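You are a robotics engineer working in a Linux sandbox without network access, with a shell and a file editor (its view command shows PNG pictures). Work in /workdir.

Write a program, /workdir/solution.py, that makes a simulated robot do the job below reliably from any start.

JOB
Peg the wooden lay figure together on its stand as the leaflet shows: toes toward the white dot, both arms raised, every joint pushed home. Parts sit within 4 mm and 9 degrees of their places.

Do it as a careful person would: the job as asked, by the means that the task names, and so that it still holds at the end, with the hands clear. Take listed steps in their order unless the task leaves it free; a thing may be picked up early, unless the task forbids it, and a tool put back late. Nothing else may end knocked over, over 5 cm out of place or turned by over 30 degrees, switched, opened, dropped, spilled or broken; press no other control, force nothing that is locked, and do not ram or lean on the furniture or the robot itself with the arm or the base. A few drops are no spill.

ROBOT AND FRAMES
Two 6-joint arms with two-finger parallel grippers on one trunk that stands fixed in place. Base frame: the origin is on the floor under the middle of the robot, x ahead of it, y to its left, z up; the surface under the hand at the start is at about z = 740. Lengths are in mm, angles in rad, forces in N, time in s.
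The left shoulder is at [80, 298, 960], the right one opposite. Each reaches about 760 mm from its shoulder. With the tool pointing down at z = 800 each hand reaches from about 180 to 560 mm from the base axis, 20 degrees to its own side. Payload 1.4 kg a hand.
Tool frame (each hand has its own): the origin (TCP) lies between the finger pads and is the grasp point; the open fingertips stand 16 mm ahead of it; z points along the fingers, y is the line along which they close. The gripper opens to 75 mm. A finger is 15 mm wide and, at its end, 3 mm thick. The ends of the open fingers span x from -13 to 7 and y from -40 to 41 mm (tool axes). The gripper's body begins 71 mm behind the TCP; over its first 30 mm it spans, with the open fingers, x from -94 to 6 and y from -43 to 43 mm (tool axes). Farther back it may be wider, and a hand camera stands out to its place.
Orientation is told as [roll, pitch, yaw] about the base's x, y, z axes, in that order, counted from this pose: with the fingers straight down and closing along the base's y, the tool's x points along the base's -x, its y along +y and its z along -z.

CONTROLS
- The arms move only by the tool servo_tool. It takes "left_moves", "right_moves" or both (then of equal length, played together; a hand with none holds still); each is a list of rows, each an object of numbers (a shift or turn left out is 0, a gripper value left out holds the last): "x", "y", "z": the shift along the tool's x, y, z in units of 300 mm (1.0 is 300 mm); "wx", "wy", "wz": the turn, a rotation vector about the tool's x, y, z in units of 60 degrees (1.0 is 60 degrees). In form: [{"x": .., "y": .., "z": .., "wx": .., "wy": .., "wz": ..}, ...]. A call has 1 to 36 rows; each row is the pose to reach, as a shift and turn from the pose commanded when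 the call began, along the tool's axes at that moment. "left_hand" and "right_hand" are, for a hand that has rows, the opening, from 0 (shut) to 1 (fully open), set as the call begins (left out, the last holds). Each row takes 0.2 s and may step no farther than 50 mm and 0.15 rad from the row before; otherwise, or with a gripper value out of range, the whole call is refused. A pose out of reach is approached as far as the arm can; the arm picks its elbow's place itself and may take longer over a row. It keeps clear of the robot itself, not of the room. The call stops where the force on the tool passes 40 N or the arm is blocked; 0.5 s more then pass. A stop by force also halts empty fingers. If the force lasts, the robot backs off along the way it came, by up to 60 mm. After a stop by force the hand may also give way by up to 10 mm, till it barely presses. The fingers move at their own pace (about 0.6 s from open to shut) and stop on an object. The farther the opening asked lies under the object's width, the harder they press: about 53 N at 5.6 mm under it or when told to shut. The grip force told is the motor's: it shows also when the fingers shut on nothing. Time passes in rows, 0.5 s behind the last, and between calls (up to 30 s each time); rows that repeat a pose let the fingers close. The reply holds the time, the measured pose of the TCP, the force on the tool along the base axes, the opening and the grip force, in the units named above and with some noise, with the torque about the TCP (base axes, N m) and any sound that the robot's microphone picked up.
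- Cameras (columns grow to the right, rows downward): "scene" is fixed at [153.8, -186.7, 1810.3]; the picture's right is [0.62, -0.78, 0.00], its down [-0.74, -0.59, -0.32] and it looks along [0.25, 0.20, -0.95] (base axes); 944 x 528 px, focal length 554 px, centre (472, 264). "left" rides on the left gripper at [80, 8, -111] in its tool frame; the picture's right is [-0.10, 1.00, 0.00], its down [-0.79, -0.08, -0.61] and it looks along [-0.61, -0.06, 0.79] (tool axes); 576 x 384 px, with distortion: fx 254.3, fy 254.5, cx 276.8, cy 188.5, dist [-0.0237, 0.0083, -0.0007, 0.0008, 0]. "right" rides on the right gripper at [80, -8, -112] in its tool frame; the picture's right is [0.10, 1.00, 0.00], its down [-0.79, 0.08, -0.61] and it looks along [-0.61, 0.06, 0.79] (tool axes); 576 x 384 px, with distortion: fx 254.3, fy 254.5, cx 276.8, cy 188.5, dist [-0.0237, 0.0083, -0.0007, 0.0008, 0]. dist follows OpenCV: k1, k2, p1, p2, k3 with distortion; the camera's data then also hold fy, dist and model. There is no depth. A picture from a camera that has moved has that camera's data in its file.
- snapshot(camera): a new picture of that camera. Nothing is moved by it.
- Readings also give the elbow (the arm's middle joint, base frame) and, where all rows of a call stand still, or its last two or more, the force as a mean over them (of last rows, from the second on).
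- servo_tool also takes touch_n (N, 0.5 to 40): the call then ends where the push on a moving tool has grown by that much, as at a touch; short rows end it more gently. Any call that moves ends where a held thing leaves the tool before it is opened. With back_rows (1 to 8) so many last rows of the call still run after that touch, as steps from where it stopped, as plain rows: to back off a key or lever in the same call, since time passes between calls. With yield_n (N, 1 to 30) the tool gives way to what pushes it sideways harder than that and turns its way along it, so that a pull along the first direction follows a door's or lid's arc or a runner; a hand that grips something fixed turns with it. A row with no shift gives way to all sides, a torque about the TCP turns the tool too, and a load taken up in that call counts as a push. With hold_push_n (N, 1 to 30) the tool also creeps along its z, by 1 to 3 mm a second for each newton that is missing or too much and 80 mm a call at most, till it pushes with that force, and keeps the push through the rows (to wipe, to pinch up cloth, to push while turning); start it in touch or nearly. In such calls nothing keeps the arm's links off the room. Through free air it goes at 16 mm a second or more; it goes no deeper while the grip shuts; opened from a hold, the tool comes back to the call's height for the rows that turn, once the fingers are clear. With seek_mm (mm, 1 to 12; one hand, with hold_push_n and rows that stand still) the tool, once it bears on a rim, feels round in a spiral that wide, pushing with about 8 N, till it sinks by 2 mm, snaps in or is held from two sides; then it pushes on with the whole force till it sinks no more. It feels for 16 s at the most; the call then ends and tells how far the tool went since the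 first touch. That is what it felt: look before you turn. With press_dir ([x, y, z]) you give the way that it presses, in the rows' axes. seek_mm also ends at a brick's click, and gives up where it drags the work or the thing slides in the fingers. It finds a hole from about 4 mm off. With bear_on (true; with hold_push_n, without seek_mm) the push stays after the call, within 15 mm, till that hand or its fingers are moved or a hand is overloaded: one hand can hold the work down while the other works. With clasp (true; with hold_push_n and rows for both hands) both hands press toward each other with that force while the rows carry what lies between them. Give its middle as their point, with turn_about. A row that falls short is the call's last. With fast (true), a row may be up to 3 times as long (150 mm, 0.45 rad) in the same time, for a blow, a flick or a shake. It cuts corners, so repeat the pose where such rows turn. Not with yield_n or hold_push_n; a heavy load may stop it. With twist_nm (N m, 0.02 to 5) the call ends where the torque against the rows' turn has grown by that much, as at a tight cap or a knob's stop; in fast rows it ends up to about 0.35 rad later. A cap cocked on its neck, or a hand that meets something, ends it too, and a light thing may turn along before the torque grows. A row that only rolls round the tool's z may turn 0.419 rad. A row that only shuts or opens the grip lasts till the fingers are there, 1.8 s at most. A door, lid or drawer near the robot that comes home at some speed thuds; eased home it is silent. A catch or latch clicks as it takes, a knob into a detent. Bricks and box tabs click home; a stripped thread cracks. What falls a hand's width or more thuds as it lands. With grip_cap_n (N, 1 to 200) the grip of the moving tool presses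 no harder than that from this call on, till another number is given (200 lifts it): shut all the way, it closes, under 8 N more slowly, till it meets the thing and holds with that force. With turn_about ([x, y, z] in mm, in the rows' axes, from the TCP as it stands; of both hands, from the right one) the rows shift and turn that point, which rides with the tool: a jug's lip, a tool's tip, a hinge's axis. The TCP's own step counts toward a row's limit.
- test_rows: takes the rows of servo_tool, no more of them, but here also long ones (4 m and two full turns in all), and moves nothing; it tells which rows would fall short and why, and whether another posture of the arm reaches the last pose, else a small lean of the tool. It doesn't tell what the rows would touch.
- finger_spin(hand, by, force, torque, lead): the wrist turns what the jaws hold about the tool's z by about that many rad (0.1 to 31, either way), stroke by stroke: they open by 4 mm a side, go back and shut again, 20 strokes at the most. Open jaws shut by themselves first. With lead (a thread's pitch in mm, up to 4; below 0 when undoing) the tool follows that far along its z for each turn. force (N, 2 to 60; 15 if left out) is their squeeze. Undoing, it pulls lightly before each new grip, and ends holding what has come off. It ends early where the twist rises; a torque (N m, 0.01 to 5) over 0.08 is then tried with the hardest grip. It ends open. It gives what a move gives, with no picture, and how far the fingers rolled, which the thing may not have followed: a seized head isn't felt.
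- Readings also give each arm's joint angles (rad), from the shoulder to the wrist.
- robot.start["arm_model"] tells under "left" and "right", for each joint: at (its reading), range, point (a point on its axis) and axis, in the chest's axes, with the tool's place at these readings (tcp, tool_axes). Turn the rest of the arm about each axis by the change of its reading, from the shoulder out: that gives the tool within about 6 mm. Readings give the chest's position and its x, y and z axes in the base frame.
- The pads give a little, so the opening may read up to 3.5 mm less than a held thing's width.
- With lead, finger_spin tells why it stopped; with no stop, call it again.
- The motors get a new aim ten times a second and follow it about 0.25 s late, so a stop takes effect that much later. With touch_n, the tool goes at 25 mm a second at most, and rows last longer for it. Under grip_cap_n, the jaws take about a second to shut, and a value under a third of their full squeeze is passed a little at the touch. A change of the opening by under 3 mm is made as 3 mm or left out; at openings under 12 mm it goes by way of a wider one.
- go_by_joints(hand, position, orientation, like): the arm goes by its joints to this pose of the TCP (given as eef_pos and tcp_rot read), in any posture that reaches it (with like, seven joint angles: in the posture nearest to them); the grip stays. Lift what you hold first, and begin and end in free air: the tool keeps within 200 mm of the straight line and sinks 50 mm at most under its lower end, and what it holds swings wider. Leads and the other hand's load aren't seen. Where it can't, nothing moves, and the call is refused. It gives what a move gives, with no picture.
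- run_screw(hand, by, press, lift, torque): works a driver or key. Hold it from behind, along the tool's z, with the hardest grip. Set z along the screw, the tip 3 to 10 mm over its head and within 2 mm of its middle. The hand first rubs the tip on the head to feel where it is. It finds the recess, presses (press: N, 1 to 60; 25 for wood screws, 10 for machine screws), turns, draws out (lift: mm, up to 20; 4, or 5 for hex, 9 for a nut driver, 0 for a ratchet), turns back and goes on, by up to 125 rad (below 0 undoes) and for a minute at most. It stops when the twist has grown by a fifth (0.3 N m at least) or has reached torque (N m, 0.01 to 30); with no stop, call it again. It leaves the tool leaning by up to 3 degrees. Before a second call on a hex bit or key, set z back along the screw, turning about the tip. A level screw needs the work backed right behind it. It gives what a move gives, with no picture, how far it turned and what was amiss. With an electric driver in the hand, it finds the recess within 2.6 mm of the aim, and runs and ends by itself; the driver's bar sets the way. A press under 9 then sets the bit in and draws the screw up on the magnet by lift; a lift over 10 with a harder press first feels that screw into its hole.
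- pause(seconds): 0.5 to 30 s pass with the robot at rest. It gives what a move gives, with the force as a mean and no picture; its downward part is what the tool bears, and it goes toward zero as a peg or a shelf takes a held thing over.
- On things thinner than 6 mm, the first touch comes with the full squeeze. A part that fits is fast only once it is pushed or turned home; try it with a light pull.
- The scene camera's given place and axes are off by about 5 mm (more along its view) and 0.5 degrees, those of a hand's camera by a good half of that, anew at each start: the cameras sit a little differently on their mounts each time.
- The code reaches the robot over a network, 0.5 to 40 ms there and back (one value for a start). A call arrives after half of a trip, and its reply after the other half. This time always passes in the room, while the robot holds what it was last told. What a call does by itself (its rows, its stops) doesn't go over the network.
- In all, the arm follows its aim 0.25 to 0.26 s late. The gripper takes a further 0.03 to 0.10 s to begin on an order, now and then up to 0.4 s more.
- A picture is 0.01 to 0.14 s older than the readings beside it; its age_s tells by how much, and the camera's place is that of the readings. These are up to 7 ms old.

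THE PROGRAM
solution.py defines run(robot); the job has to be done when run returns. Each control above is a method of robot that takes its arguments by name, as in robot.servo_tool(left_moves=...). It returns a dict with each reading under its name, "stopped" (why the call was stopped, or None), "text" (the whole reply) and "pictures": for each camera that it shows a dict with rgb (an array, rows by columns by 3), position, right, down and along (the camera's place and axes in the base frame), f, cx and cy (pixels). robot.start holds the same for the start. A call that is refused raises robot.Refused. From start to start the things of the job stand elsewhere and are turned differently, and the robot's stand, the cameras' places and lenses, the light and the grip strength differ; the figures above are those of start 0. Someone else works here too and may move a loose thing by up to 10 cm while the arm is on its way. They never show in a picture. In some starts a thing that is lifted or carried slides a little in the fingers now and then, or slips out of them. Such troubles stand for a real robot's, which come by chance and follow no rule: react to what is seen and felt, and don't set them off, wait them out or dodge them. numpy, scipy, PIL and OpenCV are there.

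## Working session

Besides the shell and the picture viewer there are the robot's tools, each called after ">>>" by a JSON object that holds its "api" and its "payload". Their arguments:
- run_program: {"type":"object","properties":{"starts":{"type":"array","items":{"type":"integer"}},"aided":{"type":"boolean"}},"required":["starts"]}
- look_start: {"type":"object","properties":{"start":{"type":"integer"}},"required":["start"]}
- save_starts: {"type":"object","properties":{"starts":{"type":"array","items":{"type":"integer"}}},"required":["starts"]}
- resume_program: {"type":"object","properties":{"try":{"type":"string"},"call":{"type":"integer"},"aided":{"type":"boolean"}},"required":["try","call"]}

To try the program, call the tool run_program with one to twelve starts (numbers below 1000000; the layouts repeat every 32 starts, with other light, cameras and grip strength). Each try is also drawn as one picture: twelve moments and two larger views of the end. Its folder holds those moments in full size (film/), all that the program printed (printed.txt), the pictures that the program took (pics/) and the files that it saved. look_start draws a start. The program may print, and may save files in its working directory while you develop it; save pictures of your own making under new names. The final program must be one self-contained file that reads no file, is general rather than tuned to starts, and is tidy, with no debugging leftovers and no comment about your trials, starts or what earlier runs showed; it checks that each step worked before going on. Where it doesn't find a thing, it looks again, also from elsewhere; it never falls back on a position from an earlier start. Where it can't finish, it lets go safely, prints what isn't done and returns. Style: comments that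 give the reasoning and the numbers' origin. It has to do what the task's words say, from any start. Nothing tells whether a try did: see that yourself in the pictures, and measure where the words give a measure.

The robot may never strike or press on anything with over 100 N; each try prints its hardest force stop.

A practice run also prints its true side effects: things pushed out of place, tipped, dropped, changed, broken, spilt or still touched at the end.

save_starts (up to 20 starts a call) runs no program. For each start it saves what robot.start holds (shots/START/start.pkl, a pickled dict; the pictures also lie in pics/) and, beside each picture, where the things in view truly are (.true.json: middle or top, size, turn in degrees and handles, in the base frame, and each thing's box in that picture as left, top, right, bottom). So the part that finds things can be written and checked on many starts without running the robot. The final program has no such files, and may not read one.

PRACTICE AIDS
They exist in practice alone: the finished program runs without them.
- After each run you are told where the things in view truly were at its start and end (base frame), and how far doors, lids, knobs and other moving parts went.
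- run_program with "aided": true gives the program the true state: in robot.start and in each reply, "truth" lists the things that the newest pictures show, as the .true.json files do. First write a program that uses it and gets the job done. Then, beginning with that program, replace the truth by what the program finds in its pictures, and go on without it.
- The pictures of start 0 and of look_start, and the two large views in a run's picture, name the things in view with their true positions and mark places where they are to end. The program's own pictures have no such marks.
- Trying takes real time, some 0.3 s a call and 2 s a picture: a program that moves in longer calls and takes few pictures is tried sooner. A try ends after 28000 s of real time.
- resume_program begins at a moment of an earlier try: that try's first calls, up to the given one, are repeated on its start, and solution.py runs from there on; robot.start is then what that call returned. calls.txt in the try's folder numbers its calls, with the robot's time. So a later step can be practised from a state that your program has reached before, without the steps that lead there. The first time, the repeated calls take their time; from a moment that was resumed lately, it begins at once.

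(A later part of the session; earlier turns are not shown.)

```bash
cd /workdir; cat src/s6_hand.py
```

```text
# ---------------------------------------------------------------------------------------------
# The arms: their bulk, and moving them despite soft, sticky joints
# ---------------------------------------------------------------------------------------------

def ball_row(a, b, radius, count):
    return np.c_[np.linspace(a, b, count), np.full(count, radius)]


def box_distance(points, low, high):
    outside = np.maximum(low - points, points - high)
    return norm(np.maximum(outside, 0)) + np.minimum(outside.max(-1), 0)


# A finger is a wedge. By its z in the tool frame: how far it reaches toward -x, and its thickness.
WEDGE_Z = (-50, -42, -31, -22, -11, 0, 10, 16)
WEDGE_X = (-94, -66, -52, -44, -34, -24, -15, -8)
WEDGE_THICK = (23.5, 21, 16, 12.5, 8.2, 5.7, 3.8, 3)
# Balls (x, y, z, radius) that cover the links, by joint frame, as seen with the other hand's camera.
LINK_BALLS = {1: ball_row((0, 0, 60), (0, 0, 264), 46, 5),
              2: ball_row((-50, 0, 40), (-60, 0, 245), 42, 6),
              3: np.array([(0, 0, 35, 42), (-48, 0, 68, 44), (-78, 0, 68, 44)]),
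              6: np.r_[ball_row((-45, 0, -100), (-45, 0, -185), 32, 4), [(-85, 0, -93, 20)],
                       ball_row((-5, 0, -120), (65, 0, -120), 12, 5)]}
CAMERA_BALL = np.array([84, 8, -119, 17])
# The plate that both arms stand on, in the base frame, with 10 mm to spare.
TRUNK_LOW, TRUNK_HIGH = np.array([-200, -445, 790]), np.array([178, 445, 880])

# The stand's disc and the ring of blocks that hold it: radius and height.
STAND_TIERS = ((65, 20), (84, 8))
LEAFLET_LOW, LEAFLET_HIGH = np.array([-12, -230, -10]), np.array([150, 230, 320])
LEAFLET = shift(123, -260, TABLE_Z) @ turn(1, 30 * DEG)
# A run-up that takes each joint through its play and moves the tool by a few mm.
RUN_UP = np.array([.4, .25, .25, .5, .6, .8]) * DEG
SIDEWAYS = np.array([True, False, False, False, True, True])


def jaw_distance(p, opening, solid=False):
    """The distance of points, in the tool frame, from the fingers and the gripper's front; with
    solid, the room between the fingers counts as theirs."""
    x, z, out = p[..., 0], p[..., 2], abs(p[..., 1]) - opening / 2
    beyond = np.stack([np.maximum(x - 6.5, 0.75 * (np.interp(z, WEDGE_Z, WEDGE_X) - x)),
                       np.maximum(-out - 99 * solid, 0.94 * (out - np.interp(z, WEDGE_Z, WEDGE_THICK))),
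                       np.maximum(z - 16.5, -60 - z)], -1)
    finger = norm(np.maximum(beyond, 0)) + np.minimum(beyond.max(-1), 0)
    wide = max(45, opening / 2 + 24)
    return np.minimum(finger, box_distance(p, np.array([-96, -wide, -86]), np.array([7, wide, -49])))


def jaw_points(opening):
    """Points along the edges of the fingers and the gripper's front."""
    half, wide = opening / 2, max(45, opening / 2 + 24)
    points = [(x, s * (half + y), z) for z, back, thick in zip(WEDGE_Z, WEDGE_X, WEDGE_THICK)
              for x in (6.5, back) for y in (0, thick) for s in (1, -1) if y or z > -20]
    return np.array(points + list(itertools.product((-96, -45, 7), (-wide, 0, wide), (-49, -86))), float)


@functools.cache
def jaw_shape(opening, whole):
    """The gripper as it hides things in pictures: its fingers and front, or the whole of it."""
    points = jaw_points(opening)
    pieces = [points[(points[:, 1] * s > 0) & (points[:, 2] > -45)] for s in (1, -1)]
    pieces.append(points[points[:, 2] < -45])
    if whole:
        pieces += [block((-80, -34, -215), (-10, 34, -86)), block((-10, -25, -138), (102, 25, -100))]
    return Shape('gripper', 0, [], *[Piece(corners, OTHER) for corners in pieces])


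def subdivide(path, step, swing):
    """The joint path with points between, at most step mm and swing rad apart at the tool."""
    path = np.asarray(path)
    out = [path[:1]]
    for a, b in zip(path[:-1], path[1:]):
        tools = forward(np.linspace(a, b, 9))
        moves = gap(tools[:-1], tools[1:])
        size = max(8 * norm(moves[:, :3]).max() / step, 8 * norm(moves[:, 3:]).max() * DEG / swing,
                   abs(b - a).max() / (1.3 * swing))
        out.append(np.linspace(a, b, int(np.ceil(max(size, 1))) + 1)[1:])
    return np.concatenate(out)


class Hand:
    """One arm. It is moved by true joint angles, which become rows for the robot's own kinematics."""

    def __init__(self, robot, name):
        self.robot, self.name, self.side = robot, name, SIDE[name]
        self.cal = Calibration(self.side)
        first_joint = robot.start['arm_model'][name]['point'][0]
        self.base = shift(*np.round(robot.start['chest position']) + [first_joint[0], first_joint[1], 0])
        self.command = self.told_pose(robot.start)
        self.reading = np.r_[backward(inv(self.base) @ self.command), np.zeros(6)]
        # How far each joint stops short of its command, going down and going up; learnt while moving.
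        self.friction = np.tile(np.array([.2, .25, .25, .6, .55, .6]) * DEG, (2, 1))
        self.astray, self.lens = False, View(robot.start['pictures'][name])
        # The part in the fingers, and its pose in the tool frame.
        self.held = self.hold = None
        self.note(robot.start)

    def told_pose(self, reply):
        M = shift(*reply[self.name + '_eef_pos'])
        M[:3, :3] = Rotation.from_euler('xyz', reply[self.name + '_tcp_rot']).as_matrix() @ np.diag([-1, 1, -1])
        return M

    def leaned(self, reading, q):
        """The reading after the motors have gone to q: they cross their play before the links follow."""
        return np.r_[q, np.clip(reading[6:] + (q - reading[:6]) / self.cal.play, -1, 1)]

    def note(self, reply):
        a, s = reply[self.name + '_joint angles'], -self.side
        q = np.array([s * a[0], a[1], a[3], a[4], s * (a[5] - np.pi / 2), s * a[6]])
        by_pose = backward(inv(self.base) @ self.told_pose(reply))
        self.reading = self.leaned(self.reading, (q + by_pose) / 2 if abs(q - by_pose).max() < 0.005 else q)
        self.angles = list(a)
        self.width = reply[self.name + '_grip_width']
        self.squeeze = reply[self.name + '_finger_force']
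        self.force = np.array(reply[self.name + '_force'], float)

    @property
    def joints(self):
        return self.cal.joints(self.reading)

    @property
    def pose(self):
        return self.cal.tool(self.joints)

    @property
    def from_base(self):
        return self.cal.root @ inv(self.base)

    def look(self, picture=None):
        """A new picture, placed by the calibration. Its camera data are the finest reading there is."""
        view = View(picture or self.robot.snapshot(camera=self.name)['pictures'][self.name])
        self.reading = self.leaned(self.reading, backward(inv(self.base) @ view.told @ inv(nominal_mount(self.side))))
        view.hand, view.reading, view.opening = self, self.reading, self.width
        self.cal.place(view)
        return view

    def balls(self, joints):
        frames = link_frames(joints)
        balls = [(frames[k], b) for k, b in LINK_BALLS.items()] + [(frames[6], CAMERA_BALL[None] * [1, self.side, 1, 1])]
        return (np.concatenate([carry(self.cal.root @ F, b[:, :3]) for F, b in balls], -2),
                np.concatenate([b[:, 3] for _, b in balls]))

    def bulk(self, joints=None):
        """The whole arm as balls, for the other arm to keep away from."""
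        joints = self.joints if joints is None else joints
        centres, radii = self.balls(joints)
        jaws = carry(self.cal.tool(joints), jaw_points(self.width))
        return np.r_[np.c_[centres, radii], np.c_[jaws, np.full(len(jaws), 8.)]]

    def send(self, commands, opening=None):
        """Plays motor angles, one set to a row; returns the last reply."""
        options = {} if opening is None else {self.name + '_hand': float(np.clip(opening / 75, 0, 1))}
        commands = subdivide(np.r_[backward(inv(self.base) @ self.command)[None], commands], 48, 0.145)[1:]
        poses = self.base @ forward(commands)
        for first in range(0, len(poses), 36):
            batch = poses[first:first + 36]
            rows = [dict(zip(('x', 'y', 'z', 'wx', 'wy', 'wz'), map(float, v)))
                    for v in gap(self.command, batch) / [300, 300, 300, 60, 60, 60]]
            reply = self.robot.servo_tool(**{self.name + '_moves': rows}, **options)
            self.command = self.told_pose(reply) if 'pose is now the measured' in reply['text'] else batch[-1]
            if 'out of reach' in reply['text'] and not reply['stopped']:
                self.command, self.astray = self.told_pose(reply), True
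                reply['stopped'] = 'out of reach'
            if reply['stopped']:
                break
        return reply

    def anchor(self):
        """Rows count from the commanded pose, which is not told after a row fell short. This sets it."""
        self.astray = False
        angles = Rotation.from_matrix(self.command[:3, :3] @ np.diag([-1, 1, -1])).as_euler('xyz')
        try:
            self.note(self.robot.go_by_joints(hand=self.name, position=self.command[:3, 3].tolist(),
                                              orientation=angles.tolist(), like=self.angles))
        except self.robot.Refused:
            self.astray = True

    def plan_motors(self, path):
        """For each step of a path: the command that overcomes friction and play, and the reading to come."""
        reading, joints, commands = self.reading, self.joints, []
        for goal, bend in zip(path, self.cal.bend(path)):
            way = np.clip((goal - joints) / (0.04 * DEG), -1, 1)
            lean = reading[6:] + abs(way) * (np.sign(way) - reading[6:])
            reading, joints = np.r_[goal - bend + self.cal.play * lean, lean], goal
            commands.append(reading[:6] + way * np.where(way > 0, self.friction[1], self.friction[0]))
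        return np.array(commands), reading, way

    def follow(self, rows, opening=None, learn=True):
        """Goes through true joint angles, one set to a row, and comes to rest at the last."""
        commands, expected, way = self.plan_motors(rows)
        reply = self.send(np.r_[commands, commands[-1:]], opening)
        if not reply['stopped']:
            self.reading = expected
        self.note(reply)
        if self.held is not None and self.width < 2:
            raise Trouble(f'the {self.held.shape.name} has left the {self.name} hand')
        if reply['stopped']:
            raise Trouble(f'the {self.name} arm {reply["stopped"]}')
        short = (expected[:6] - self.reading[:6]) * way
        if learn and abs(short).max() < DEG:
            self.friction += 0.2 * short * np.array([way < -0.9, way > 0.9])

    def line(self, goal, spacing):
        """The joint path along the straight line to a tool pose."""
        start = self.pose
        way = gap(start, goal)
        count = int(np.ceil(max(norm(way[:3]) / spacing, norm(way[3:]) / 4, 1)))
        path = self.cal.solve(start @ motion(way * np.linspace(0, 1, count + 1)[1:, None]))
        if slack(path).min() < -0.05:
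            raise Trouble(f'the {self.name} arm does not reach')
        return path

    def move(self, goal, spacing=12., learn=True):
        self.follow(self.line(goal, spacing), learn=learn)

    def creep(self, goal, way):
        """A short move in free air that ends with each joint going the given way. Play and friction
        then act alike each time, so what a picture has told of the arm's error goes on holding."""
        joints = self.line(goal, np.inf)[-1]
        self.follow(joints - np.outer([1, 1, 0.4, 0], way * RUN_UP))

    def slide(self, goal, spacing=2.5):
        """A slow move along a peg. The joints that set the tool sideways don't turn back across
        their play for the sake of a fraction of a millimetre."""
        path, joints = self.line(goal, spacing), self.joints
        held_back = SIDEWAYS & ((path[-1] - joints) * self.reading[6:] < 0) & (abs(path[-1] - joints) < RUN_UP / 2)
        self.follow(np.where(held_back, joints, path), learn=False)

    def set_opening(self, opening):
        """Moves the fingers alone: a row that stands still lasts until they are there."""
        reply = self.send(backward(inv(self.base) @ self.command)[None], opening)
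        self.note(reply)


class Space:
    """What one arm has to keep clear of: balls, the table, the mat, the leaflet and the trunk."""

    def __init__(self, hand, balls, leaflet):
        self.hand, self.balls = hand, balls
        self.boxes = [(np.eye(4), np.array([-900, -900, -100]), np.array([900, 900, TABLE_Z])),
                      (np.eye(4), np.r_[MAT_LOW, -100], np.r_[MAT_HIGH, 0]),
                      (inv(hand.from_base), TRUNK_LOW, TRUNK_HIGH),
                      (inv(leaflet), LEAFLET_LOW, LEAFLET_HIGH)]

    def clearance(self, joints, opening, load=None, solid=True, walls=True):
        """The least distance (mm) for each posture. The load is balls in the tool frame.

        The calibration is poorer away from the fingers, so the links count as 4 mm nearer."""
        hand = self.hand
        least = np.empty(len(joints))
        for first in range(0, len(joints), 400):
            some = joints[first:first + 400]
            tools = hand.cal.tool(some)
            centres, radii = hand.balls(some)
            radii = radii + 4
            # The upper arm's five balls stand on the trunk.
            points, sizes = np.concatenate([centres[:, 5:], carry(tools, jaw_points(opening))], 1), radii[5:]
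            sizes = np.r_[sizes, np.zeros(points.shape[1] - len(sizes))]
            if load is not None:
                held = carry(tools, load[:, :3])
                centres, radii = np.concatenate([centres, held], 1), np.r_[radii, load[:, 3]]
                points, sizes = np.concatenate([points, held], 1), np.r_[sizes, load[:, 3]]
            found = [np.full(len(some), 100.)]
            if walls:
                found += [(box_distance(carry(M, points), low, high) - sizes).min(1) for M, low, high in self.boxes]
                found += [(np.maximum(norm(points[..., :2]) - radius, points[..., 2] - top) - sizes).min(1)
                          for radius, top in STAND_TIERS]
            near = cKDTree(points.reshape(-1, 3)[::2]).query(self.balls[:, :3])[0] - self.balls[:, 3]
            balls = self.balls[(near < 110) | (self.balls[:, 2] > 150)]
            if len(balls):
                found.append((jaw_distance(carry(inv(tools), balls[:, :3]), opening, solid) - balls[:, 3]).min(1))
                square = (centres ** 2).sum(-1)[..., None] + (balls[:, :3] ** 2).sum(-1) - 2 * centres @ balls[:, :3].T
                found.append((np.sqrt(np.maximum(square, 0)) - radii[:, None] - balls[:, 3]).min((1, 2)))
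            least[first:first + 400] = np.min(found, 0)
        return least

    def free(self, path, opening, load, margin):
        """Whether a joint path keeps the margin; near its ends it may be as tight as they are."""
        path = subdivide(path, 7, 0.04)
        if self.clearance(path[3::6], opening, load).min(initial=0) < -15:
            return False
        room = self.clearance(path, opening, load)
        steps = np.arange(len(path))
        allowed = np.minimum(margin, np.minimum(room[0] - 0.7 + 0.8 * steps, room[-1] - 0.7 + 0.8 * steps[::-1]))
        return (room >= allowed).all()

    def route(self, start, goal, opening, load, margin):
        """A joint path between two postures: straight if that is free, else the shortest detour found."""
        if self.free([start, goal], opening, load, margin):
            return np.array([start, goal])
        cal, random = self.hand.cal, np.random.default_rng(0)

        def retreats(joints):
            """Postures near an end: higher up, drawn back along the fingers, and so on."""
            tool = cal.tool(joints)
            moves = np.r_[[UP * d for d in (40, 90, 150)], [-tool[:3, 2] * d for d in (50, 110)],
                          random.normal(0, 50, (30, 3)) + 30 * UP - 40 * tool[:3, 2]]
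            options = cal.solve(placed(np.tile(tool, (len(moves), 1, 1)), tool[:3, 3] + moves))
            options = options[slack(options) > 0.03]
            options = (q for q in options[self.clearance(options, opening, load) > margin + 4]
                       if self.free([joints, q], opening, load, margin))
            return [joints] + list(itertools.islice(options, 7))

        folded = [None] + [np.array([q1, -0.2, 1.9, 0.9, 0, (start[5] + goal[5]) / 2])
                           for q1 in ((start[0] + goal[0]) / 2, start[0], goal[0], 0.3 * self.hand.side)]
        paths = [np.array([q for q in (start, a, via, b, goal) if q is not None])
                 for a, via, b in itertools.product(retreats(start), folded, retreats(goal))]
        paths.sort(key=lambda path: norm(np.diff(path, axis=0) * [2, 2, 1.5, 1, 1, .7]).sum())
        for path in paths[1:]:
            path = path[np.r_[True, abs(np.diff(path, axis=0)).max(1) > 0]]
            if self.clearance((path[1:] + path[:-1]) / 2, opening, load).min() > 0 and \
                    self.free(path, opening, load, margin):
                return path
        return None

    def paced(self, path, opening, load):
        """Rows along a route. The arm trails its rows and so cuts corners: it goes slowly where there
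        is little room, and each corner gets a row of its own."""
        rows = []
        for leg in zip(path[:-1], path[1:]):
            fine = subdivide(leg, 4, 0.0125)
            pace = np.clip(self.clearance(fine, opening, load) / 4.5, 3, 10)
            times = np.r_[0, np.cumsum(1 / pace[1:])]
            shares = np.interp(np.linspace(0, times[-1], int(times[-1]) + 2)[1:], times, np.linspace(0, 1, len(fine)))
            rows += list(leg[0] + np.outer(np.r_[shares, 1], leg[1] - leg[0]))
        return np.array(rows[:-1])
```

```bash
cd /workdir; cat src/s7_plan.py src/s8_bench.py
```

```text
# ---------------------------------------------------------------------------------------------
# Choosing a grasp that serves where a part is and where it has to go
# ---------------------------------------------------------------------------------------------

HEADINGS = np.arange(24) * 15 * DEG
PITCHES = np.arange(-60, 121, 7.5) * DEG
# Where a part's grip lies on the pads (x and z in the tool frame), and what that costs: low parts
# need the very tip, which holds less well.
PADS = ((-4, 4, 0.), (0, 9, 0.5), (2, 12, 1.2))
# The fingers are this much wider than the part when they come to take it, and when they leave it.
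TAKE_ROOM, LEAVE_ROOM = 20., 12.
# How far the tool stands back before and after a grasp, and how far a part is first lifted.
BACK, LIFT = 55., 34.


def ground(points):
    """The height of the mat or the table under the points."""
    return np.where(((points[..., :2] > MAT_LOW) & (points[..., :2] < MAT_HIGH)).all(-1), 0, TABLE_Z)


@functools.cache
def grasps(shape):
    """Tool poses in the part's frame by variant and heading, each variant's width, and their costs."""
    tools, widths, costs = [], [], []
    for (height, closing, width, rank), (x, z, cost), pitch in itertools.product(shape.grips, PADS, PITCHES):
        G = shift(z=height) @ tool_axes(HEADINGS, pitch) @ shift(-x, 0, -z)
        fits = jaw_distance(carry(inv(G), shape.corners), width).min(1) > -1.2
        if closing is not None:
            fits &= abs(G[:, :3, 1] @ closing) > 0.99
        if fits.any():
            tools.append(G)
            widths.append(width)
            costs.append(np.where(fits, cost + rank, np.inf))
    return np.array(tools), np.array(widths), np.array(costs)


def present_grasp(hand):
    """The grasp that the hand has, in the form of grasps(): its headings are the part's likenesses."""
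    alike = abs(wrap(HEADINGS, hand.held.shape.period or HEADINGS[1])) < 1e-6
    return (turn(2, HEADINGS) @ inv(hand.hold))[None], np.array([hand.width + 1.5]), np.where(alike, 0, np.inf)[None]


def backed(tools, distance):
    """The tool drawn back from a part, halfway between upward and along the fingers."""
    return placed(tools, tools[..., :3, 3] + distance * unit(UP - tools[..., :3, 2]))


class Station:
    """What each grasp of a part costs one hand at one pose. Reach is worked out for all of them at
    once, clearance only for those that come into question."""

    def __init__(self, space, body, on_figure=False, choice=None):
        self.space, self.hand, self.body, self.on_figure = space, space.hand, body, on_figure
        tools, self.widths, costs = choice or grasps(body.shape)
        self.tools = body.pose @ tools
        self.cost, self.checked = np.full(costs.shape, np.inf), np.zeros(costs.shape, bool)
        lowest = carry(self.tools, [CAMERA_BALL[:3], (6.5, 0, 16), (-8, 0, 16), (-96, 0, -49)])
        usable = np.isfinite(costs) & (self.tools[..., 2, 2] < 0.4) & \
            (lowest[..., 2] - ground(lowest) > [CAMERA_BALL[3] + 4, 1.5, 1.5, 2]).all(-1)
        tools, cost = self.tools[usable], costs[usable] / 2
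        room = slack(self.hand.cal.solve(tools))
        # The fingers should close level, and on the figure the camera should look in under the part.
        cost = cost + 8 * np.maximum(abs(tools[:, 2, 1]) - 0.1, 0)
        if on_figure:
            cost = cost + 6 * np.maximum(-(tools[:, 2, :3] @ self.hand.cal.mount[:3, 2]) - 0.3, 0)
        self.cost[usable] = np.where(room > 0.05, cost + 6 * np.maximum(0.3 - room, 0), np.inf)

    def check(self, variants, headings):
        """Adds the cost of tight places on the way to these grasps and up from them."""
        fresh = np.zeros_like(self.checked)
        fresh[variants, headings] = True
        fresh &= ~self.checked
        self.checked |= fresh
        own = self.body.balls
        for width in np.unique(self.widths[fresh.any(1)]):
            some = fresh & (self.widths == width)[:, None]
            opening = min(width + (LEAVE_ROOM if self.on_figure else TAKE_ROOM), 75)
            tools = self.tools[some]
            way = np.stack([backed(tools, d) for d in (0, 12, 28, BACK)] +
                           [shift(z=z) @ tools for z in (14, 26 if self.on_figure else LIFT)], 1)
            joints = self.hand.cal.solve(way)
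            room = self.space.clearance(joints.reshape(-1, 6), opening, solid=False).reshape(len(tools), -1).min(1)
            room = np.minimum(room, self.space.clearance(joints[:, 3], opening))
            local = carry(inv(way[:, :4]), own[:, :3])
            by_itself = np.minimum((jaw_distance(local, opening) - own[:, 3]).min((1, 2)),
                                   (jaw_distance(local[:, 3], opening, True) - own[:, 3]).min(1) - 3)
            fine = (room > 2) & (by_itself > 1) & (slack(joints).min(1) > 0.02)
            self.cost[some] += np.where(fine, 0.04 * np.maximum(10 - room, 0) ** 2, np.inf)

    def best(self):
        """The cost and the tool pose of the cheapest grasp."""
        self.check(*np.nonzero(np.isfinite(self.cost)))
        return self.cost.min(), self.tools.reshape(-1, 4, 4)[self.cost.argmin()]


def match(source, goal, thorough):
    """The cheapest grasp for both stations: its cost, variant and heading at the source. Unless it
    is thorough, the cost is a lower bound."""
    alike = max(round(source.body.shape.period / HEADINGS[1]), 1)
    while True:
        at_goal = goal.cost.reshape(len(goal.cost), -1, alike)
        total = source.cost + np.tile(at_goal.min(1), 24 // alike)
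        best = np.argsort(total, axis=None)[:50] if thorough else total.argmin()[None]
        k, a = np.unravel_index(best[np.isfinite(total.flat[best])], total.shape)
        if not len(k):
            return np.inf, None, None
        b = at_goal[k, :, a % alike].argmin(1) * alike + a % alike
        if not thorough or source.checked[k[0], a[0]] and goal.checked[k[0], b[0]]:
            return total[k[0], a[0]], k[0], a[0]
        source.check(k, a)
        goal.check(k, b)


class Planner:
    """Finds how one part gets to its seat: straight, or by way of places where it is gripped anew."""

    # What putting a part down and taking it again costs.
    STOPOVER = 4.

    def __init__(self, spaces, part, seats):
        self.spaces, self.part, self.seats = spaces, part, seats
        self.station = functools.cache(lambda space, body: Station(space, body, body in seats))
        self.leg = functools.cache(self.leg)

    def leg(self, source, goal, thorough):
        """Cost, hand, tool pose in the part's frame and width for carrying the part between two poses."""
        options = [match(self.station(space, source), self.station(space, goal), thorough) for space in self.spaces]
        best = min(range(len(options)), key=lambda j: options[j][0])
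        cost, variant, heading = options[best]
        tools, widths, _ = grasps(self.part.shape)
        return (cost, None, None, None) if variant is None else \
            (cost, self.spaces[best].hand, tools[variant, heading], widths[variant])

    def cheapest(self, chains, best=(np.inf, None)):
        def cost(chain, thorough):
            total = self.STOPOVER * (len(chain) - 2)
            for source, goal in zip(chain[:-1], chain[1:]):
                total += self.leg(source, goal, thorough)[0] if total < best[0] else np.inf
            return total

        for bound, chain in sorted(((cost(chain, False), chain) for chain in chains), key=lambda c: c[0])[:60]:
            if bound >= best[0] - 0.5:
                break
            best = min(best, (cost(chain, True), chain), key=lambda c: c[0])
        return best

    def direct(self, seats=None):
        return self.cheapest([(self.part, seat) for seat in seats or self.seats])

    def stopovers(self):
        """For some free spots on the mat, the poses in which the part could be put down there."""
        shape, balls = self.part.shape, self.spaces[0].balls
        spots = grid(np.arange(-180, 61, 15.), np.arange(-300, 301, 15.))
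        apart = cdist(spots, balls[:, :2]) - balls[:, 3]
        # The low pins only have to clear the part itself; the gripper passes over them.
        room = np.where(balls[:, 2] + balls[:, 3] < 9, np.where(apart > shape.radius + 4, np.inf, 0), apart).min(1)
        room = np.minimum(room, norm(spots) - STAND_TIERS[1][0])
        merit = np.where(room > shape.radius + 12, np.minimum(room, 90) - 0.06 * abs(spots[:, 1]), -np.inf)
        places = []
        while len(places) < 7 and merit.max() > -np.inf:
            spot = spots[merit.argmax()]
            merit[norm(spots - spot) < 75] = -np.inf
            places.append([Body(shape, shift(*spot) @ turn(2, yaw) @ rest)
                           for rest in (shape.rests if self.part.tilt > 0.7 else shape.rests[:1])
                           for yaw in HEADINGS[::2] if yaw < max(shape.period, 0.2) - 0.1 or rest[2, 2] < 0.9])
        return places

    def indirect(self, best):
        places = self.stopovers()
        best = self.cheapest([(self.part, a, seat) for place in places for a in place for seat in self.seats], best)
        if best[0] == np.inf:
            best = self.cheapest([(self.part, a, b, seat) for place in places
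                                  for a, b in itertools.permutations(place, 2) for seat in self.seats])
        return best


# ---------------------------------------------------------------------------------------------
# The bench: what stands where, and getting the arms and their cameras about among it
# ---------------------------------------------------------------------------------------------

# What the survey looks at with the left hand (the right one mirrors it): the place on the mat, the
# distance, and the turn from the arm's own direction and the dip of the line of sight in degrees.
SURVEY = (((-125, 300), 300, 0, 80), ((-125, 260), 300, 45, 58), ((35, 300), 310, 30, 60),
          ((135, 280), 310, -17, 55), ((105, 120), 310, 30, 50), ((-25, 100), 300, -30, 62),
          ((-135, 80), 300, -17, 82), ((-95, 170), 290, -45, 48), ((5, 220), 330, 0, 36))
PIN_BALLS = np.c_[PINS, np.full(len(PINS), 4.)]


def sight(hand, target, distance, heading, dip, below=19 * DEG):
    """Tool poses whose camera sees the target below the fingers, where they hide nothing."""
    heading, dip, distance = np.broadcast_arrays(heading, dip, distance)
    tools = tool_axes(heading, 52.3 * DEG - dip + below)
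    way = np.stack([np.cos(heading) * np.cos(dip), np.sin(heading) * np.cos(dip), -np.sin(dip)], -1)
    return placed(tools, target - distance[..., None] * way - tools[..., :3, :3] @ hand.cal.mount[:3, 3])


class Bench:
    def __init__(self, robot):
        self.robot = robot
        self.hands = [Hand(robot, name) for name in SIDE]
        self.stand = Body(STAND, turn(2, -np.pi / 2), (2, 2, .2, .2, .2, 5))
        self.loose, self.seated, self.yielding = [], {}, False
        # Until the survey has found the parts, anything up to a thigh's height may stand anywhere.
        self.unknown = np.c_[grid(np.arange(-260, 260, 80), np.arange(-440, 441, 80), [0]), np.full(84, 90.)]

    def other(self, hand):
        return self.hands[hand is self.hands[0]]

    @property
    def figure(self):
        return [self.stand] + list(self.seated.values())

    def space(self, hand, without=(), alone=False):
        """The room for one arm; alone leaves out the other arm, which can be sent away."""
        balls = [body.balls for body in self.figure + self.loose if body not in without] + [PIN_BALLS, self.unknown]
        if not alone:
            balls.append(self.other(hand).bulk() + [0, 0, 0, 12])
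        return Space(hand, np.concatenate(balls), LEAFLET)

    def look(self, hand, picture=None, learn=True):
        """A picture, placed by the arm's calibration and the pins in it, from which the calibration learns."""
        view, cal, other = hand.look(picture), hand.cal, self.other(hand)
        if hand.width > 74 and len(cal.mount_fits) < 7:
            cal.learn_mount(view)
            cal.place(view)
        view.evidence = match_pins(view, 6 if len(cal.evidence) < 2 else 4) if learn else None
        if view.evidence:
            cal.learn(view.reading, view.evidence)
            cal.place(view)
            apply_evidence(view, view.evidence)
        view.own_jaws = [Body(jaw_shape(round(hand.width), False), inv(cal.mount))]
        view.other_jaws = [Body(jaw_shape(round(other.width), True), other.pose)]
        return view

    def make_room(self, hand, tools):
        """Sends the other arm away if it stands where this one is about to work."""
        other = self.other(hand)
        near = Space(hand, other.bulk(), LEAFLET)
        if other.held is None and near.clearance(hand.cal.solve(np.array(tools)), 75, walls=False).min() < 30:
            self.park(other)

    def travel(self, hand, joints, opening=None):
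        """Takes the arm through free air to a posture. The other arm yields if it is in the way."""
        if hand.astray:
            hand.anchor()
        other, width = self.other(hand), max(hand.width, opening or 0)
        load = None if hand.held is None else moved_balls(hand.hold, hand.held.shape.balls)
        for margin in (16, 16, 10, 5):
            space = self.space(hand)
            path = space.route(hand.joints, joints, width, load, margin)
            if path is not None:
                return hand.follow(space.paced(path, width, load), opening)
            if other.held is None and not self.yielding:
                self.yielding = True
                try:
                    self.park(other)
                except Trouble:
                    pass
                finally:
                    self.yielding = False
        raise Trouble(f'the {hand.name} arm finds no free way')

    def parking(self, hand):
        return hand.cal.solve(hand.from_base @ placed(tool_axes(0.35 * hand.side, 0.2), (255, 390 * hand.side, 1000)))

    def park(self, hand):
        if abs(hand.joints - self.parking(hand)).max() > 0.1:
            self.travel(hand, self.parking(hand))

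    def find_board(self, hand):
        """Looks from high up, going by the robot's own frame, until two pictures have shown the pins."""
        views = [self.look(hand, self.robot.start['pictures'][hand.name])]
        for place, heading, pitch in (((330, 230, 1010), -.1, .2), ((380, 150, 1020), -.3, .3),
                                      ((300, 330, 1000), .1, .2), ((270, 130, 1000), -.4, 0),
                                      ((400, 260, 1010), 0, .1), ((260, 240, 990), -.2, 0)):
            if len(hand.cal.evidence) >= 2:
                break
            tool = placed(tool_axes(heading * hand.side, pitch), np.array(place) * [1, hand.side, 1])
            hand.follow(subdivide([hand.joints, backward(inv(hand.base) @ tool)], 38, 0.11)[1:])
            views.append(self.look(hand))
        if len(hand.cal.evidence) < 2:
            raise Trouble(f'the {hand.name} camera does not find the board')
        hand.follow(subdivide([hand.joints, self.parking(hand)], 38, 0.11)[1:])
        return views

    def survey(self, hand):
        """Pictures of one half of the table from many sides."""
        views = []
        for place, distance, swing, dip in SURVEY:
            target = np.array([place[0], place[1] * hand.side, 0.])
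            out = target - hand.cal.root[:3, 3]
            share, change = grid([1, .7, .4, 0], [0, 8, -8, 16, -16]).T
            joints = hand.cal.solve(sight(hand, target, distance, np.arctan2(out[1], out[0]) +
                                          share * swing * hand.side * DEG, (dip + change) * DEG))
            fine = (slack(joints) > 0.06) & (self.space(hand).clearance(joints, 75) > 15)
            if fine.any():
                try:
                    self.travel(hand, joints[fine.argmax()], 75)
                except Trouble:
                    continue
                views.append(self.look(hand))
        self.park(hand)
        return views
```

```bash
cd /workdir; cat src/s9_job.py; cat dev/sim.py dev/offline.py dev/lib.py dev/mk.sh dev/rec.py dev/state.py
```

```text
# ---------------------------------------------------------------------------------------------
# The job
# ---------------------------------------------------------------------------------------------

# The pegs sit loosely, so a part on the figure may be found this far (mm, degrees) from its last place.
WOBBLE = np.array([.8, .8, .4, 1, 1, 1.5])
# The share of an outline that lies on edges is 0.6 to 0.95 for a part that is there, else under 0.4.
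THERE = 0.5


def entry(step):
    """How far above its seat a part meets the rod or its peg."""
    return {PELVIS: 18., FOOT: 10.}.get(STEPS[step][0], 12.)


class Job(Bench):
    def parent(self, step):
        return self.seated.get(STEPS[step][1], self.stand)

    def slot(self, step):
        return self.parent(step).pose @ shift(*STEPS[step][2]) @ turn(2, STEPS[step][3])

    def open_steps(self):
        """The steps that the leaflet asks for next: one, or two of a pair."""
        left = [step for step in range(len(STEPS)) if step not in self.seated]
        return [step for step in left if STEPS[step][0] is STEPS[left[0]][0]]

    def plan(self, steps):
        """The part to take, the hand, its grasp, the grip's width and the stopover, if one is needed."""
        shape = STEPS[steps[0]][0]
        seats = [Body(shape, self.slot(step)) for step in steps]
        planners = [Planner([self.space(hand, [part], True) for hand in self.hands], part, seats)
                    for part in self.loose if part.shape is shape]
        options = []
        for planner, seat in itertools.product(planners, seats):
            # Of a pair, the other part should still get to the other seat.
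            rest = [other.direct([s])[0] for other in planners for s in seats if other is not planner and s is not seat]
            cost, chain = planner.direct([seat])
            options.append((cost + 0.7 * min(rest + [12]), cost, chain, planner))
        _, cost, chain, planner = min(options, key=lambda option: option[0])
        if cost > 2 * Planner.STOPOVER:
            for other in planners:
                found = other.indirect((cost, chain))
                if found[0] < cost:
                    (cost, chain), planner = found, other
        if chain is None:
            raise Trouble(f'no grasp gets the {shape.name} to its place')
        return (chain[0],) + planner.leg(chain[0], chain[1], True)[1:] + (chain[1],)

    def pick(self, part, hand, grasp, width):
        """Takes a part. It is looked at once more from close by, since it may have been moved."""
        tool = part.pose @ grasp
        self.make_room(hand, [tool, backed(tool, BACK), shift(z=LIFT) @ tool])
        self.travel(hand, hand.cal.solve(backed(tool, BACK)), min(width + TAKE_ROOM, 75))
        view, before = self.look(hand), part.pose
        part.spread = np.array([2, 2, 1, 2, 2, 4.])
        fit([part], [view], self.loose + self.figure, keep_views=True)
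        if part.support < THERE:
            self.loose.remove(part)
            raise Trouble(f'the {part.shape.name} is no longer at {before[:3, 3].round()}')
        target = hand.pose @ hand.cal.mount @ inv(view.pose) @ part.pose
        hand.move(target @ grasp)
        hand.set_opening(0)
        # The pads give by up to 3.5 mm.
        if not max(width - 4.5, 2) < hand.width < width + 2:
            closed = hand.width
            self.let_go(hand, width + TAKE_ROOM)
            self.loose.remove(part)
            raise Trouble(f'the fingers closed to {closed} mm on the {part.shape.name}, not to {width}')
        self.loose.remove(part)
        hand.held, hand.hold = part, inv(hand.pose) @ target
        hand.move(shift(z=LIFT) @ hand.pose)
        self.measure_hold(hand)

    def measure_hold(self, hand):
        """Finds the part in the fingers with the hand's own camera."""
        view, part = self.look(hand), hand.held
        tool, view.cov = view.pose @ inv(hand.cal.mount), np.eye(6) * 1e-6
        part.pose, part.spread = tool @ hand.hold, np.array([1.5, 1.5, 1.5, 3, 3, 4])
        fit([part], [view], self.figure)
        hand.hold = inv(tool) @ part.pose

    def let_go(self, hand, opening):
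        hand.held = None
        hand.set_opening(min(opening, 75))
        hand.move(backed(hand.pose, BACK), 10)

    def reach(self, hand, body, on_figure):
        """The cost of bringing the held part to a pose, and the likeness of that pose that suits the arm."""
        cost, tool = Station(self.space(hand, alone=True), body, on_figure, present_grasp(hand)).best()
        return cost, tool @ hand.hold

    def put_down(self, hand, body):
        part = hand.held
        cost, pose = self.reach(hand, body, False)
        if cost == np.inf:
            return False
        tool = pose @ inv(hand.hold)
        self.make_room(hand, [tool, backed(tool, BACK), shift(z=LIFT) @ tool])
        self.travel(hand, hand.cal.solve(shift(z=LIFT) @ tool))
        self.measure_hold(hand)
        hand.move(shift(z=6) @ pose @ inv(hand.hold))
        hand.slide(pose @ inv(hand.hold))
        self.let_go(hand, hand.width + TAKE_ROOM)
        part.pose, part.spread = pose, np.array([2, 2, 1, 2, 2, 4.])
        fit([part], [self.look(hand)], self.loose + self.figure)
        if part.support < THERE:
            raise Trouble(f'the {part.shape.name} is not where it was put down')
        self.loose.append(part)
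        return True

    def post(self, hand, tools, joint):
        """A posture from which the other hand's camera sees a joint across this hand's line of sight."""
        watcher, part = self.other(hand), Body(hand.held.shape, tools[0] @ hand.hold)
        space = self.space(watcher, alone=True)
        space.balls = np.concatenate([space.balls, part.balls] + [hand.bulk(q) + [0, 0, 0, 5] for q in hand.cal.solve(tools)])
        out = joint - watcher.cal.root[:3, 3]
        swing, dip, distance = grid(np.arange(-70, 71, 10), (-10, 0, 10, 20, 30, 42), (190, 225, 265, 310)).T
        heading = np.arctan2(out[1], out[0]) + swing * DEG
        poses = sight(watcher, joint, distance, heading, dip * DEG, 15 * DEG)
        joints = watcher.cal.solve(poses)
        own = unit((joint - (tools[0] @ hand.cal.mount)[:3, 3])[:2])
        across = abs(np.cos(heading) * own[1] - np.sin(heading) * own[0])
        merit = (across + .1) * np.cos(dip * DEG) / distance / (1 + 0.1 * norm(joints - watcher.joints))
        order = np.argsort(-merit)
        order = order[slack(joints[order]) > 0.08][:200]
        order = order[space.clearance(joints[order], 75) > 16][:30]
        if not len(order):
            raise Trouble(f'the {watcher.name} camera finds no place to watch from')
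        view = copy.copy(watcher.lens)
        view.own_jaws = [Body(jaw_shape(75, False), inv(watcher.cal.mount))]
        view.other_jaws = [Body(jaw_shape(round(hand.width), True), tools[0])]
        near = [body for body in self.figure if norm(body.centre - joint) < body.shape.radius + 30]

        def worth(k):
            view.pose = poses[k] @ watcher.cal.mount
            seen = [carry(body.pose, visible_outline(view, body, [part] + self.figure + self.loose)[0])
                    for body in [part] + near]
            above, *below = [(norm(points - joint) < 45).sum() for points in seen]
            return merit[k] / np.sqrt(1 / (above + .1) + 1 / (sum(below) + .1))

        return joints[max(order, key=worth)]

    def observe(self, part, spread, learn=False):
        """Fits a part and the figure near it to a picture from each hand."""
        views = [self.look(hand, learn=learn) for hand in self.hands]
        for view in views:
            view.cov = view.cov + np.diag([.5, .5, .5, .1, .1, .1]) ** 2
        holder = [hand for hand in self.hands if hand.held is part]
        if holder:
            part.pose = holder[0].pose @ holder[0].hold
        part.spread = np.array(spread, float)
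        near = [body for body in self.figure if norm(body.centre - part.centre) < body.shape.radius + 130]
        fit([part] + near, views, self.loose + [body for body in self.figure if body not in near],
            (8, 5, 3.5, 2.5, 1.5, 1.5) if learn else (5, 3, 1.5, 1.5), keep_views=True)
        if holder:
            holder[0].hold = inv(holder[0].pose) @ part.pose
        return views

    def seat(self, hand, step, pose):
        """Lowers the held part onto its peg. Both cameras guide it, since the socket only catches
        the peg within about 1.5 mm and the loose figure gives way to a part that has missed."""
        part, top = hand.held, entry(step)
        twist = turn(2, gap(self.slot(step), pose)[5] * DEG)

        def tool(z, slot=None):
            return (self.slot(step) if slot is None else slot) @ shift(z=z) @ twist @ inv(hand.hold)

        def error():
            return gap(self.slot(step), part.pose @ inv(twist))

        # Legs and arms come in from the outside, away from the rod and the head.
        out = self.slot(step)[:3, 3] * [1, 1, 0]
        aside = shift(*10 * unit(out) * (10 < norm(out) < 50))
        tools = np.array([tool(top + 4), tool(0), aside @ tool(top + 14), backed(tool(0), BACK)])
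        post = self.post(hand, tools, self.slot(step)[:3, 3] + top * UP)
        self.make_room(hand, tools)
        self.travel(hand, hand.cal.solve(tools[2]))
        self.travel(self.other(hand), post, 75)
        self.observe(part, (2, 2, 2, 2.5, 2.5, 3), learn=True)
        way = np.where(SIDEWAYS, np.where(hand.reading[6:] < 0, -1, 1), np.sign(np.subtract(*hand.cal.solve(tools[1::-1]))))
        for attempt in range(4):
            for _ in range(5):
                hand.creep(tool(top + 4), way)
                self.observe(part, (1.5, 1.5, 1.5, 1, 1, 2))
                miss = error()
                if norm(miss[:2]) < 1 and norm(miss[3:5]) < 1.5 and abs(miss[5]) < 2.5:
                    break
            slot, resting = self.slot(step), [body.pose for body in self.figure]
            hand.slide(tool(top - 5))
            self.observe(part, (1.5, 1.5, 1.5, 1, 1, 2))
            miss = error()
            for body, pose in zip(self.figure, resting):
                body.pose = pose
            if miss[2] < top - 2.7:
                break
            hand.slide(tool(top + 7), 4)
        else:
            raise Trouble(f'the {part.shape.name} does not find its peg')
        hand.slide(tool(0, slot))
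        self.let_go(hand, hand.width + 1.5 + LEAVE_ROOM)
        part.pose = slot @ twist
        self.observe(part, (1, 1, 2, 1.5, 1.5, 3))
        miss = error()
        if part.support < THERE or norm(miss[:3]) > 2.5 or norm(miss[3:]) > 7:
            raise Trouble(f'the {part.shape.name} is not home: off by {miss.round(1)}')
        part.pose, part.spread = part.pose @ inv(twist), WOBBLE
        if part.shape.period < 3:
            # Its own turn tells nothing, or too little; what goes on top follows the figure's.
            part.pose, part.spread = part.pose @ turn(2, -miss[5] * DEG), WOBBLE * [1, 1, 1, 1, 1, .01]
        self.seated[step] = part

    def advance(self):
        """Takes one part, to its seat or to a stopover."""
        steps = self.open_steps()
        part, hand, grasp, width, goal = self.plan(steps)
        self.pick(part, hand, grasp, width)
        options = [self.reach(hand, Body(part.shape, self.slot(step)), True) + (step,) for step in steps]
        cost, pose, step = min(options, key=lambda o: o[0] + 5 * (norm(self.slot(o[2])[:3, 3] - goal.pose[:3, 3]) > 1))
        if cost < 3 * Planner.STOPOVER and (goal.pose[2, 3] > 19 or cost < Planner.STOPOVER):
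            self.seat(hand, step, pose)
        elif goal.pose[2, 3] > 19 or not self.put_down(hand, goal):
            raise Trouble(f'the {part.shape.name} cannot be brought on as it is held')


"""kinematic dry run of the planning with perfect sight"""
exec(open('/workdir/dev/offline.py').read())
CEN={'foot':(0,-14,16.5),'arm':(26.2,0,14.5)};BYNAME={s.name:s for s in SHAPES}
class R:
    start=FakeRobot.start
class DHand(Hand):
    rows=0
    def follow(s,rows,opening=None,learn=True):
        DHand.rows+=len(rows)+3.5;s.reading=s.plan_motors(np.array(rows))[1]
        if opening is not None: s.width=opening
    def set_opening(s,o): DHand.rows+=5;s.width=o or s.want-1.5
class Dry(Job):
    def look(s,h,picture=None,learn=True):
        v=copy.copy(h.lens);v.pose=h.pose@h.cal.mount;return v
    def pick(s,part,hand,grasp,width):
        hand.want=width;T=part.pose@grasp;s.log.append('%s%s p%.0f'%(part.shape.name[:5],hand.name[0].upper(),np.degrees(np.arccos(-grasp[2,2]))));Job.pick(s,part,hand,grasp,width)
    def put_down(s,h,b): s.log[-1]+='(down)';return Job.put_down(s,h,b)
def fit(bodies,*a,**k):
    for b in bodies: b.support=1
def scene(n,rng=None):
    T=things(n);b=[t for t in T if t['name']=='figure board'][0]['centre'];o=np.array([b[0]+60,b[1],751.])
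    s=Dry(R);s.log=[];s.unknown=np.zeros((0,4));s.hands=[DHand(R,x) for x in SIDE]
    for h in s.hands: h.cal.first_root=shift(60-o[0],300*h.side-o[1],209);h.reading=h.plan_motors(s.parking(h)[None])[1]
    for t in T:
        if t['name'][7:] in BYNAME:
            sh=BYNAME[t['name'][7:]];c=np.array(t['centre'])-o
            s.loose.append(Body(sh,shift(c[0],c[1],ground(c))@turn(2,t['yaw']*DEG)@sh.rests[t['tilt']>60]))
    for sh in SHAPES:
        while sum(p.shape is sh for p in s.loose)<sum(x[0] is sh for x in STEPS):
            c=np.random.default_rng(len(s.loose)+int(time.time()*1e3)%9999).uniform([-200,-350],[80,350])
            if min(norm(p.centre[:2]-c) for p in s.loose)>60 and norm(c)>120: s.loose.append(Body(sh,shift(*c)@turn(2,c[0])@sh.rests[0]))
    return s,o
if __name__=='__main__':
  for n in map(int,sys.argv[1:]):
    s,o=scene(n);t=time.time();DHand.rows=0
    for k in range(40):
        if len(s.seated)==17: break
        try: s.advance()
        except Trouble as e:
            st=s.open_steps()[0];s.log.append('\n   !!%s\n'%e);sh=STEPS[st][0]
            if not any(h.held for h in s.hands): s.loose.remove([p for p in s.loose if p.shape is sh][0])
            for h in s.hands: h.held=None;h.width=75;h.reading=h.plan_motors(s.parking(h)[None])[1]
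            s.seated[st]=Body(sh,s.slot(st))
    print(n,o[:2],'cpu %.0f robot %.0f'%(time.time()-t,DHand.rows*.2),' '.join(s.log),flush=True)
exec(open('/workdir/dev/lib.py').read())
import json
def things(s):
    seen={}
    for c in ['scene','left','right']:
        for t in json.load(open('/workdir/shots/%d/pics/000_%s.true.json'%(s,c)))['things']: seen[(t['name'],tuple(t['centre']))]=t
    return list(seen.values())
class FakeRobot:
    start=pickle.load(open('/workdir/shots/0/start.pkl','rb'))
def fake_hands(sx,sy):
    H=[Hand(FakeRobot,n) for n in SIDE]
    for h in H: h.cal.first_root=shift(60-sx,300*h.side-sy,960-751)
    return H
def slot_poses():
    F=turn(2,-np.pi/2);P=[]
    for sh,par,off,yaw in STEPS: P.append((F if par is None else P[par])@shift(*off)@turn(2,yaw))
    return F,P
import os,sys,glob,pickle,time
os.environ['OMP_NUM_THREADS']='1';os.environ['OPENBLAS_NUM_THREADS']='1'
for f in sorted(glob.glob('/workdir/src/s*.py')): exec(compile(open(f).read(),f,'exec'))
np.set_printoptions(precision=2,suppress=True,linewidth=170)
def load(run): return pickle.load(open('/workdir/runs/%s/log.pkl'%run,'rb'))
def sheet(ims,n,name='a',f=1):
    ims=[cv2.resize(i,None,fx=f,fy=f,interpolation=cv2.INTER_CUBIC if f>1 else cv2.INTER_AREA) if f!=1 else i for i in ims]
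    H=max(i.shape[0] for i in ims);W=max(i.shape[1] for i in ims)
    ims=[cv2.copyMakeBorder(i if i.ndim==3 else np.dstack([i]*3),0,H-i.shape[0],0,W-i.shape[1],0) for i in ims]
    while len(ims)%n: ims.append(ims[0]*0)
    cv2.imwrite('/workdir/v/%s.png'%name,np.vstack([np.hstack(ims[i:i+n]) for i in range(0,len(ims),n)])[...,::-1])
def views(run):
    D=pickle.load(open('/workdir/runs/%s/views.pkl'%run,'rb'));out=[]
    for d in D['views']:
        v=View.__new__(View);v.__dict__.update(d);v.cache={};out.append(v)
    D['views']=out;return D
def tpose(D,t):
    st=[u for u in D['truth'] if u['name']=='figure board'][0]
    return np.array(t['centre'])-[st['centre'][0]+60,st['centre'][1],751]
def crop(v,c,r,n=300):
    """upright virtual pinhole view toward c, half width r mm"""
    eye=v.pose[:3,3];d=c-eye;L=norm(d);d=d/L;right=unit(np.cross(d,UP));down=np.cross(d,right)
    g=(np.arange(n)-(n-1)/2)/(n/2)*r;P=c+g[None,:,None]*right+g[:,None,None]*down
    uv=v.project(P).astype(np.float32)
    return cv2.remap(v.rgb,uv[...,0],uv[...,1],cv2.INTER_CUBIC),(lambda Q:(lambda q:np.stack([q@right,q@down],-1)/(q@d)[...,None]*L/r*(n/2)+(n-1)/2)(Q-eye))

def recal(run):
    D=views(run)
    for n in SIDE:
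        c=Calibration(SIDE[n]);c.mount=D['cal'][n]['mount'];vs=[v for v in D['views'] if v.name==n]
        for v in vs:
            c.place(v);v.ev=match_pins(v,6 if len(c.evidence)<2 else 4)
            if v.ev: c.learn(v.reading,v.ev)
        for v in vs:
            c.place(v)
            if v.ev: apply_evidence(v,v.ev)
        print(n,len(c.evidence),len(vs),c.x);D['cal'][n]=c.__dict__
    for v in D['views']: v.cache={}
    D['views']=[v.__dict__ for v in D['views']];pickle.dump(D,open('/workdir/runs/%s/views.pkl'%run,'wb'))

class _U(pickle.Unpickler):
    def persistent_load(s,p):
        if p[0]=='robot': return None
        if p[0]=='shape': return {x.name:x for x in SHAPES+[STAND]}[p[1]]
        return globals().get(p[1],Bench)
def undump(f): return _U(open('/workdir/runs/'+f,'rb')).load()
#!/bin/bash
cd /workdir; (echo "import os;os.environ['OMP_NUM_THREADS']='1';os.environ['OPENBLAS_NUM_THREADS']='1'"; cat src/s*.py; for f in "$@"; do cat dev/$f.py; echo; done) > solution.py
mkdir -p /tmp/imp; cd /tmp/imp; python3 -c "exec(compile(open('/workdir/solution.py').read(),'solution.py','exec')); print('import ok')"
import pickle,time
LOG=[]
class Rec:
    """records every call"""
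    def __init__(s,robot):
        s._r=robot;s.start=robot.start;s.Refused=robot.Refused;s.n=0;s.tag='';LOG.append(dict(kind='start',r=robot.start))
    def __getattr__(s,name):
        def call(**kw):
            t=time.time();r=getattr(s._r,name)(**kw);s.n+=1;s.last=r
            LOG.append(dict(kind=name,kw=kw,r={k:v for k,v in r.items() if k!="pictures"},n=s.n,real=time.time()-t,tag=s.tag));return r
        return call
def save(): pickle.dump(LOG,open('log.pkl','wb'))
OUT=open('out.txt','w')
def say(*a): print(*a,file=OUT,flush=True)
np.set_printoptions(precision=2,suppress=True,linewidth=170)
def extra(r): return [l for l in r['text'].split('\n') if not l.startswith(('clock','left_','right_','chest','stops so','left joints','right joints'))]
import io
class _P(pickle.Pickler):
    def persistent_id(s,o):
        if isinstance(o,Rec): return ('robot',)
        if isinstance(o,Shape): return ('shape',o.name)
        if isinstance(o,type) and o.__name__ in globals() and globals()[o.__name__] is o and o.__module__ not in('numpy','builtins') and not o.__module__.startswith('scipy'): return ('class',o.__name__)
    def reducer_override(s,o):
        if isinstance(o,(Bench,Hand,Calibration,Body,View)):
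            d=dict(o.__dict__)
            if isinstance(o,View): d['cache']={};d['own_jaws']=[];d['other_jaws']=[]
            return (copyreg._reconstructor,(type(o),object,None),d)
        return NotImplemented
import copyreg
def dump(obj,name):
    with open(name,'wb') as f: _P(f).dump(obj)
def undump(name,robot):
    class U(pickle.Unpickler):
        def persistent_load(s,p):
            if p[0]=='robot': return robot
            if p[0]=='shape': return {x.name:x for x in SHAPES+[STAND]}[p[1]]
            return globals()[p[1]]
    return U(open(name,'rb')).load()
```

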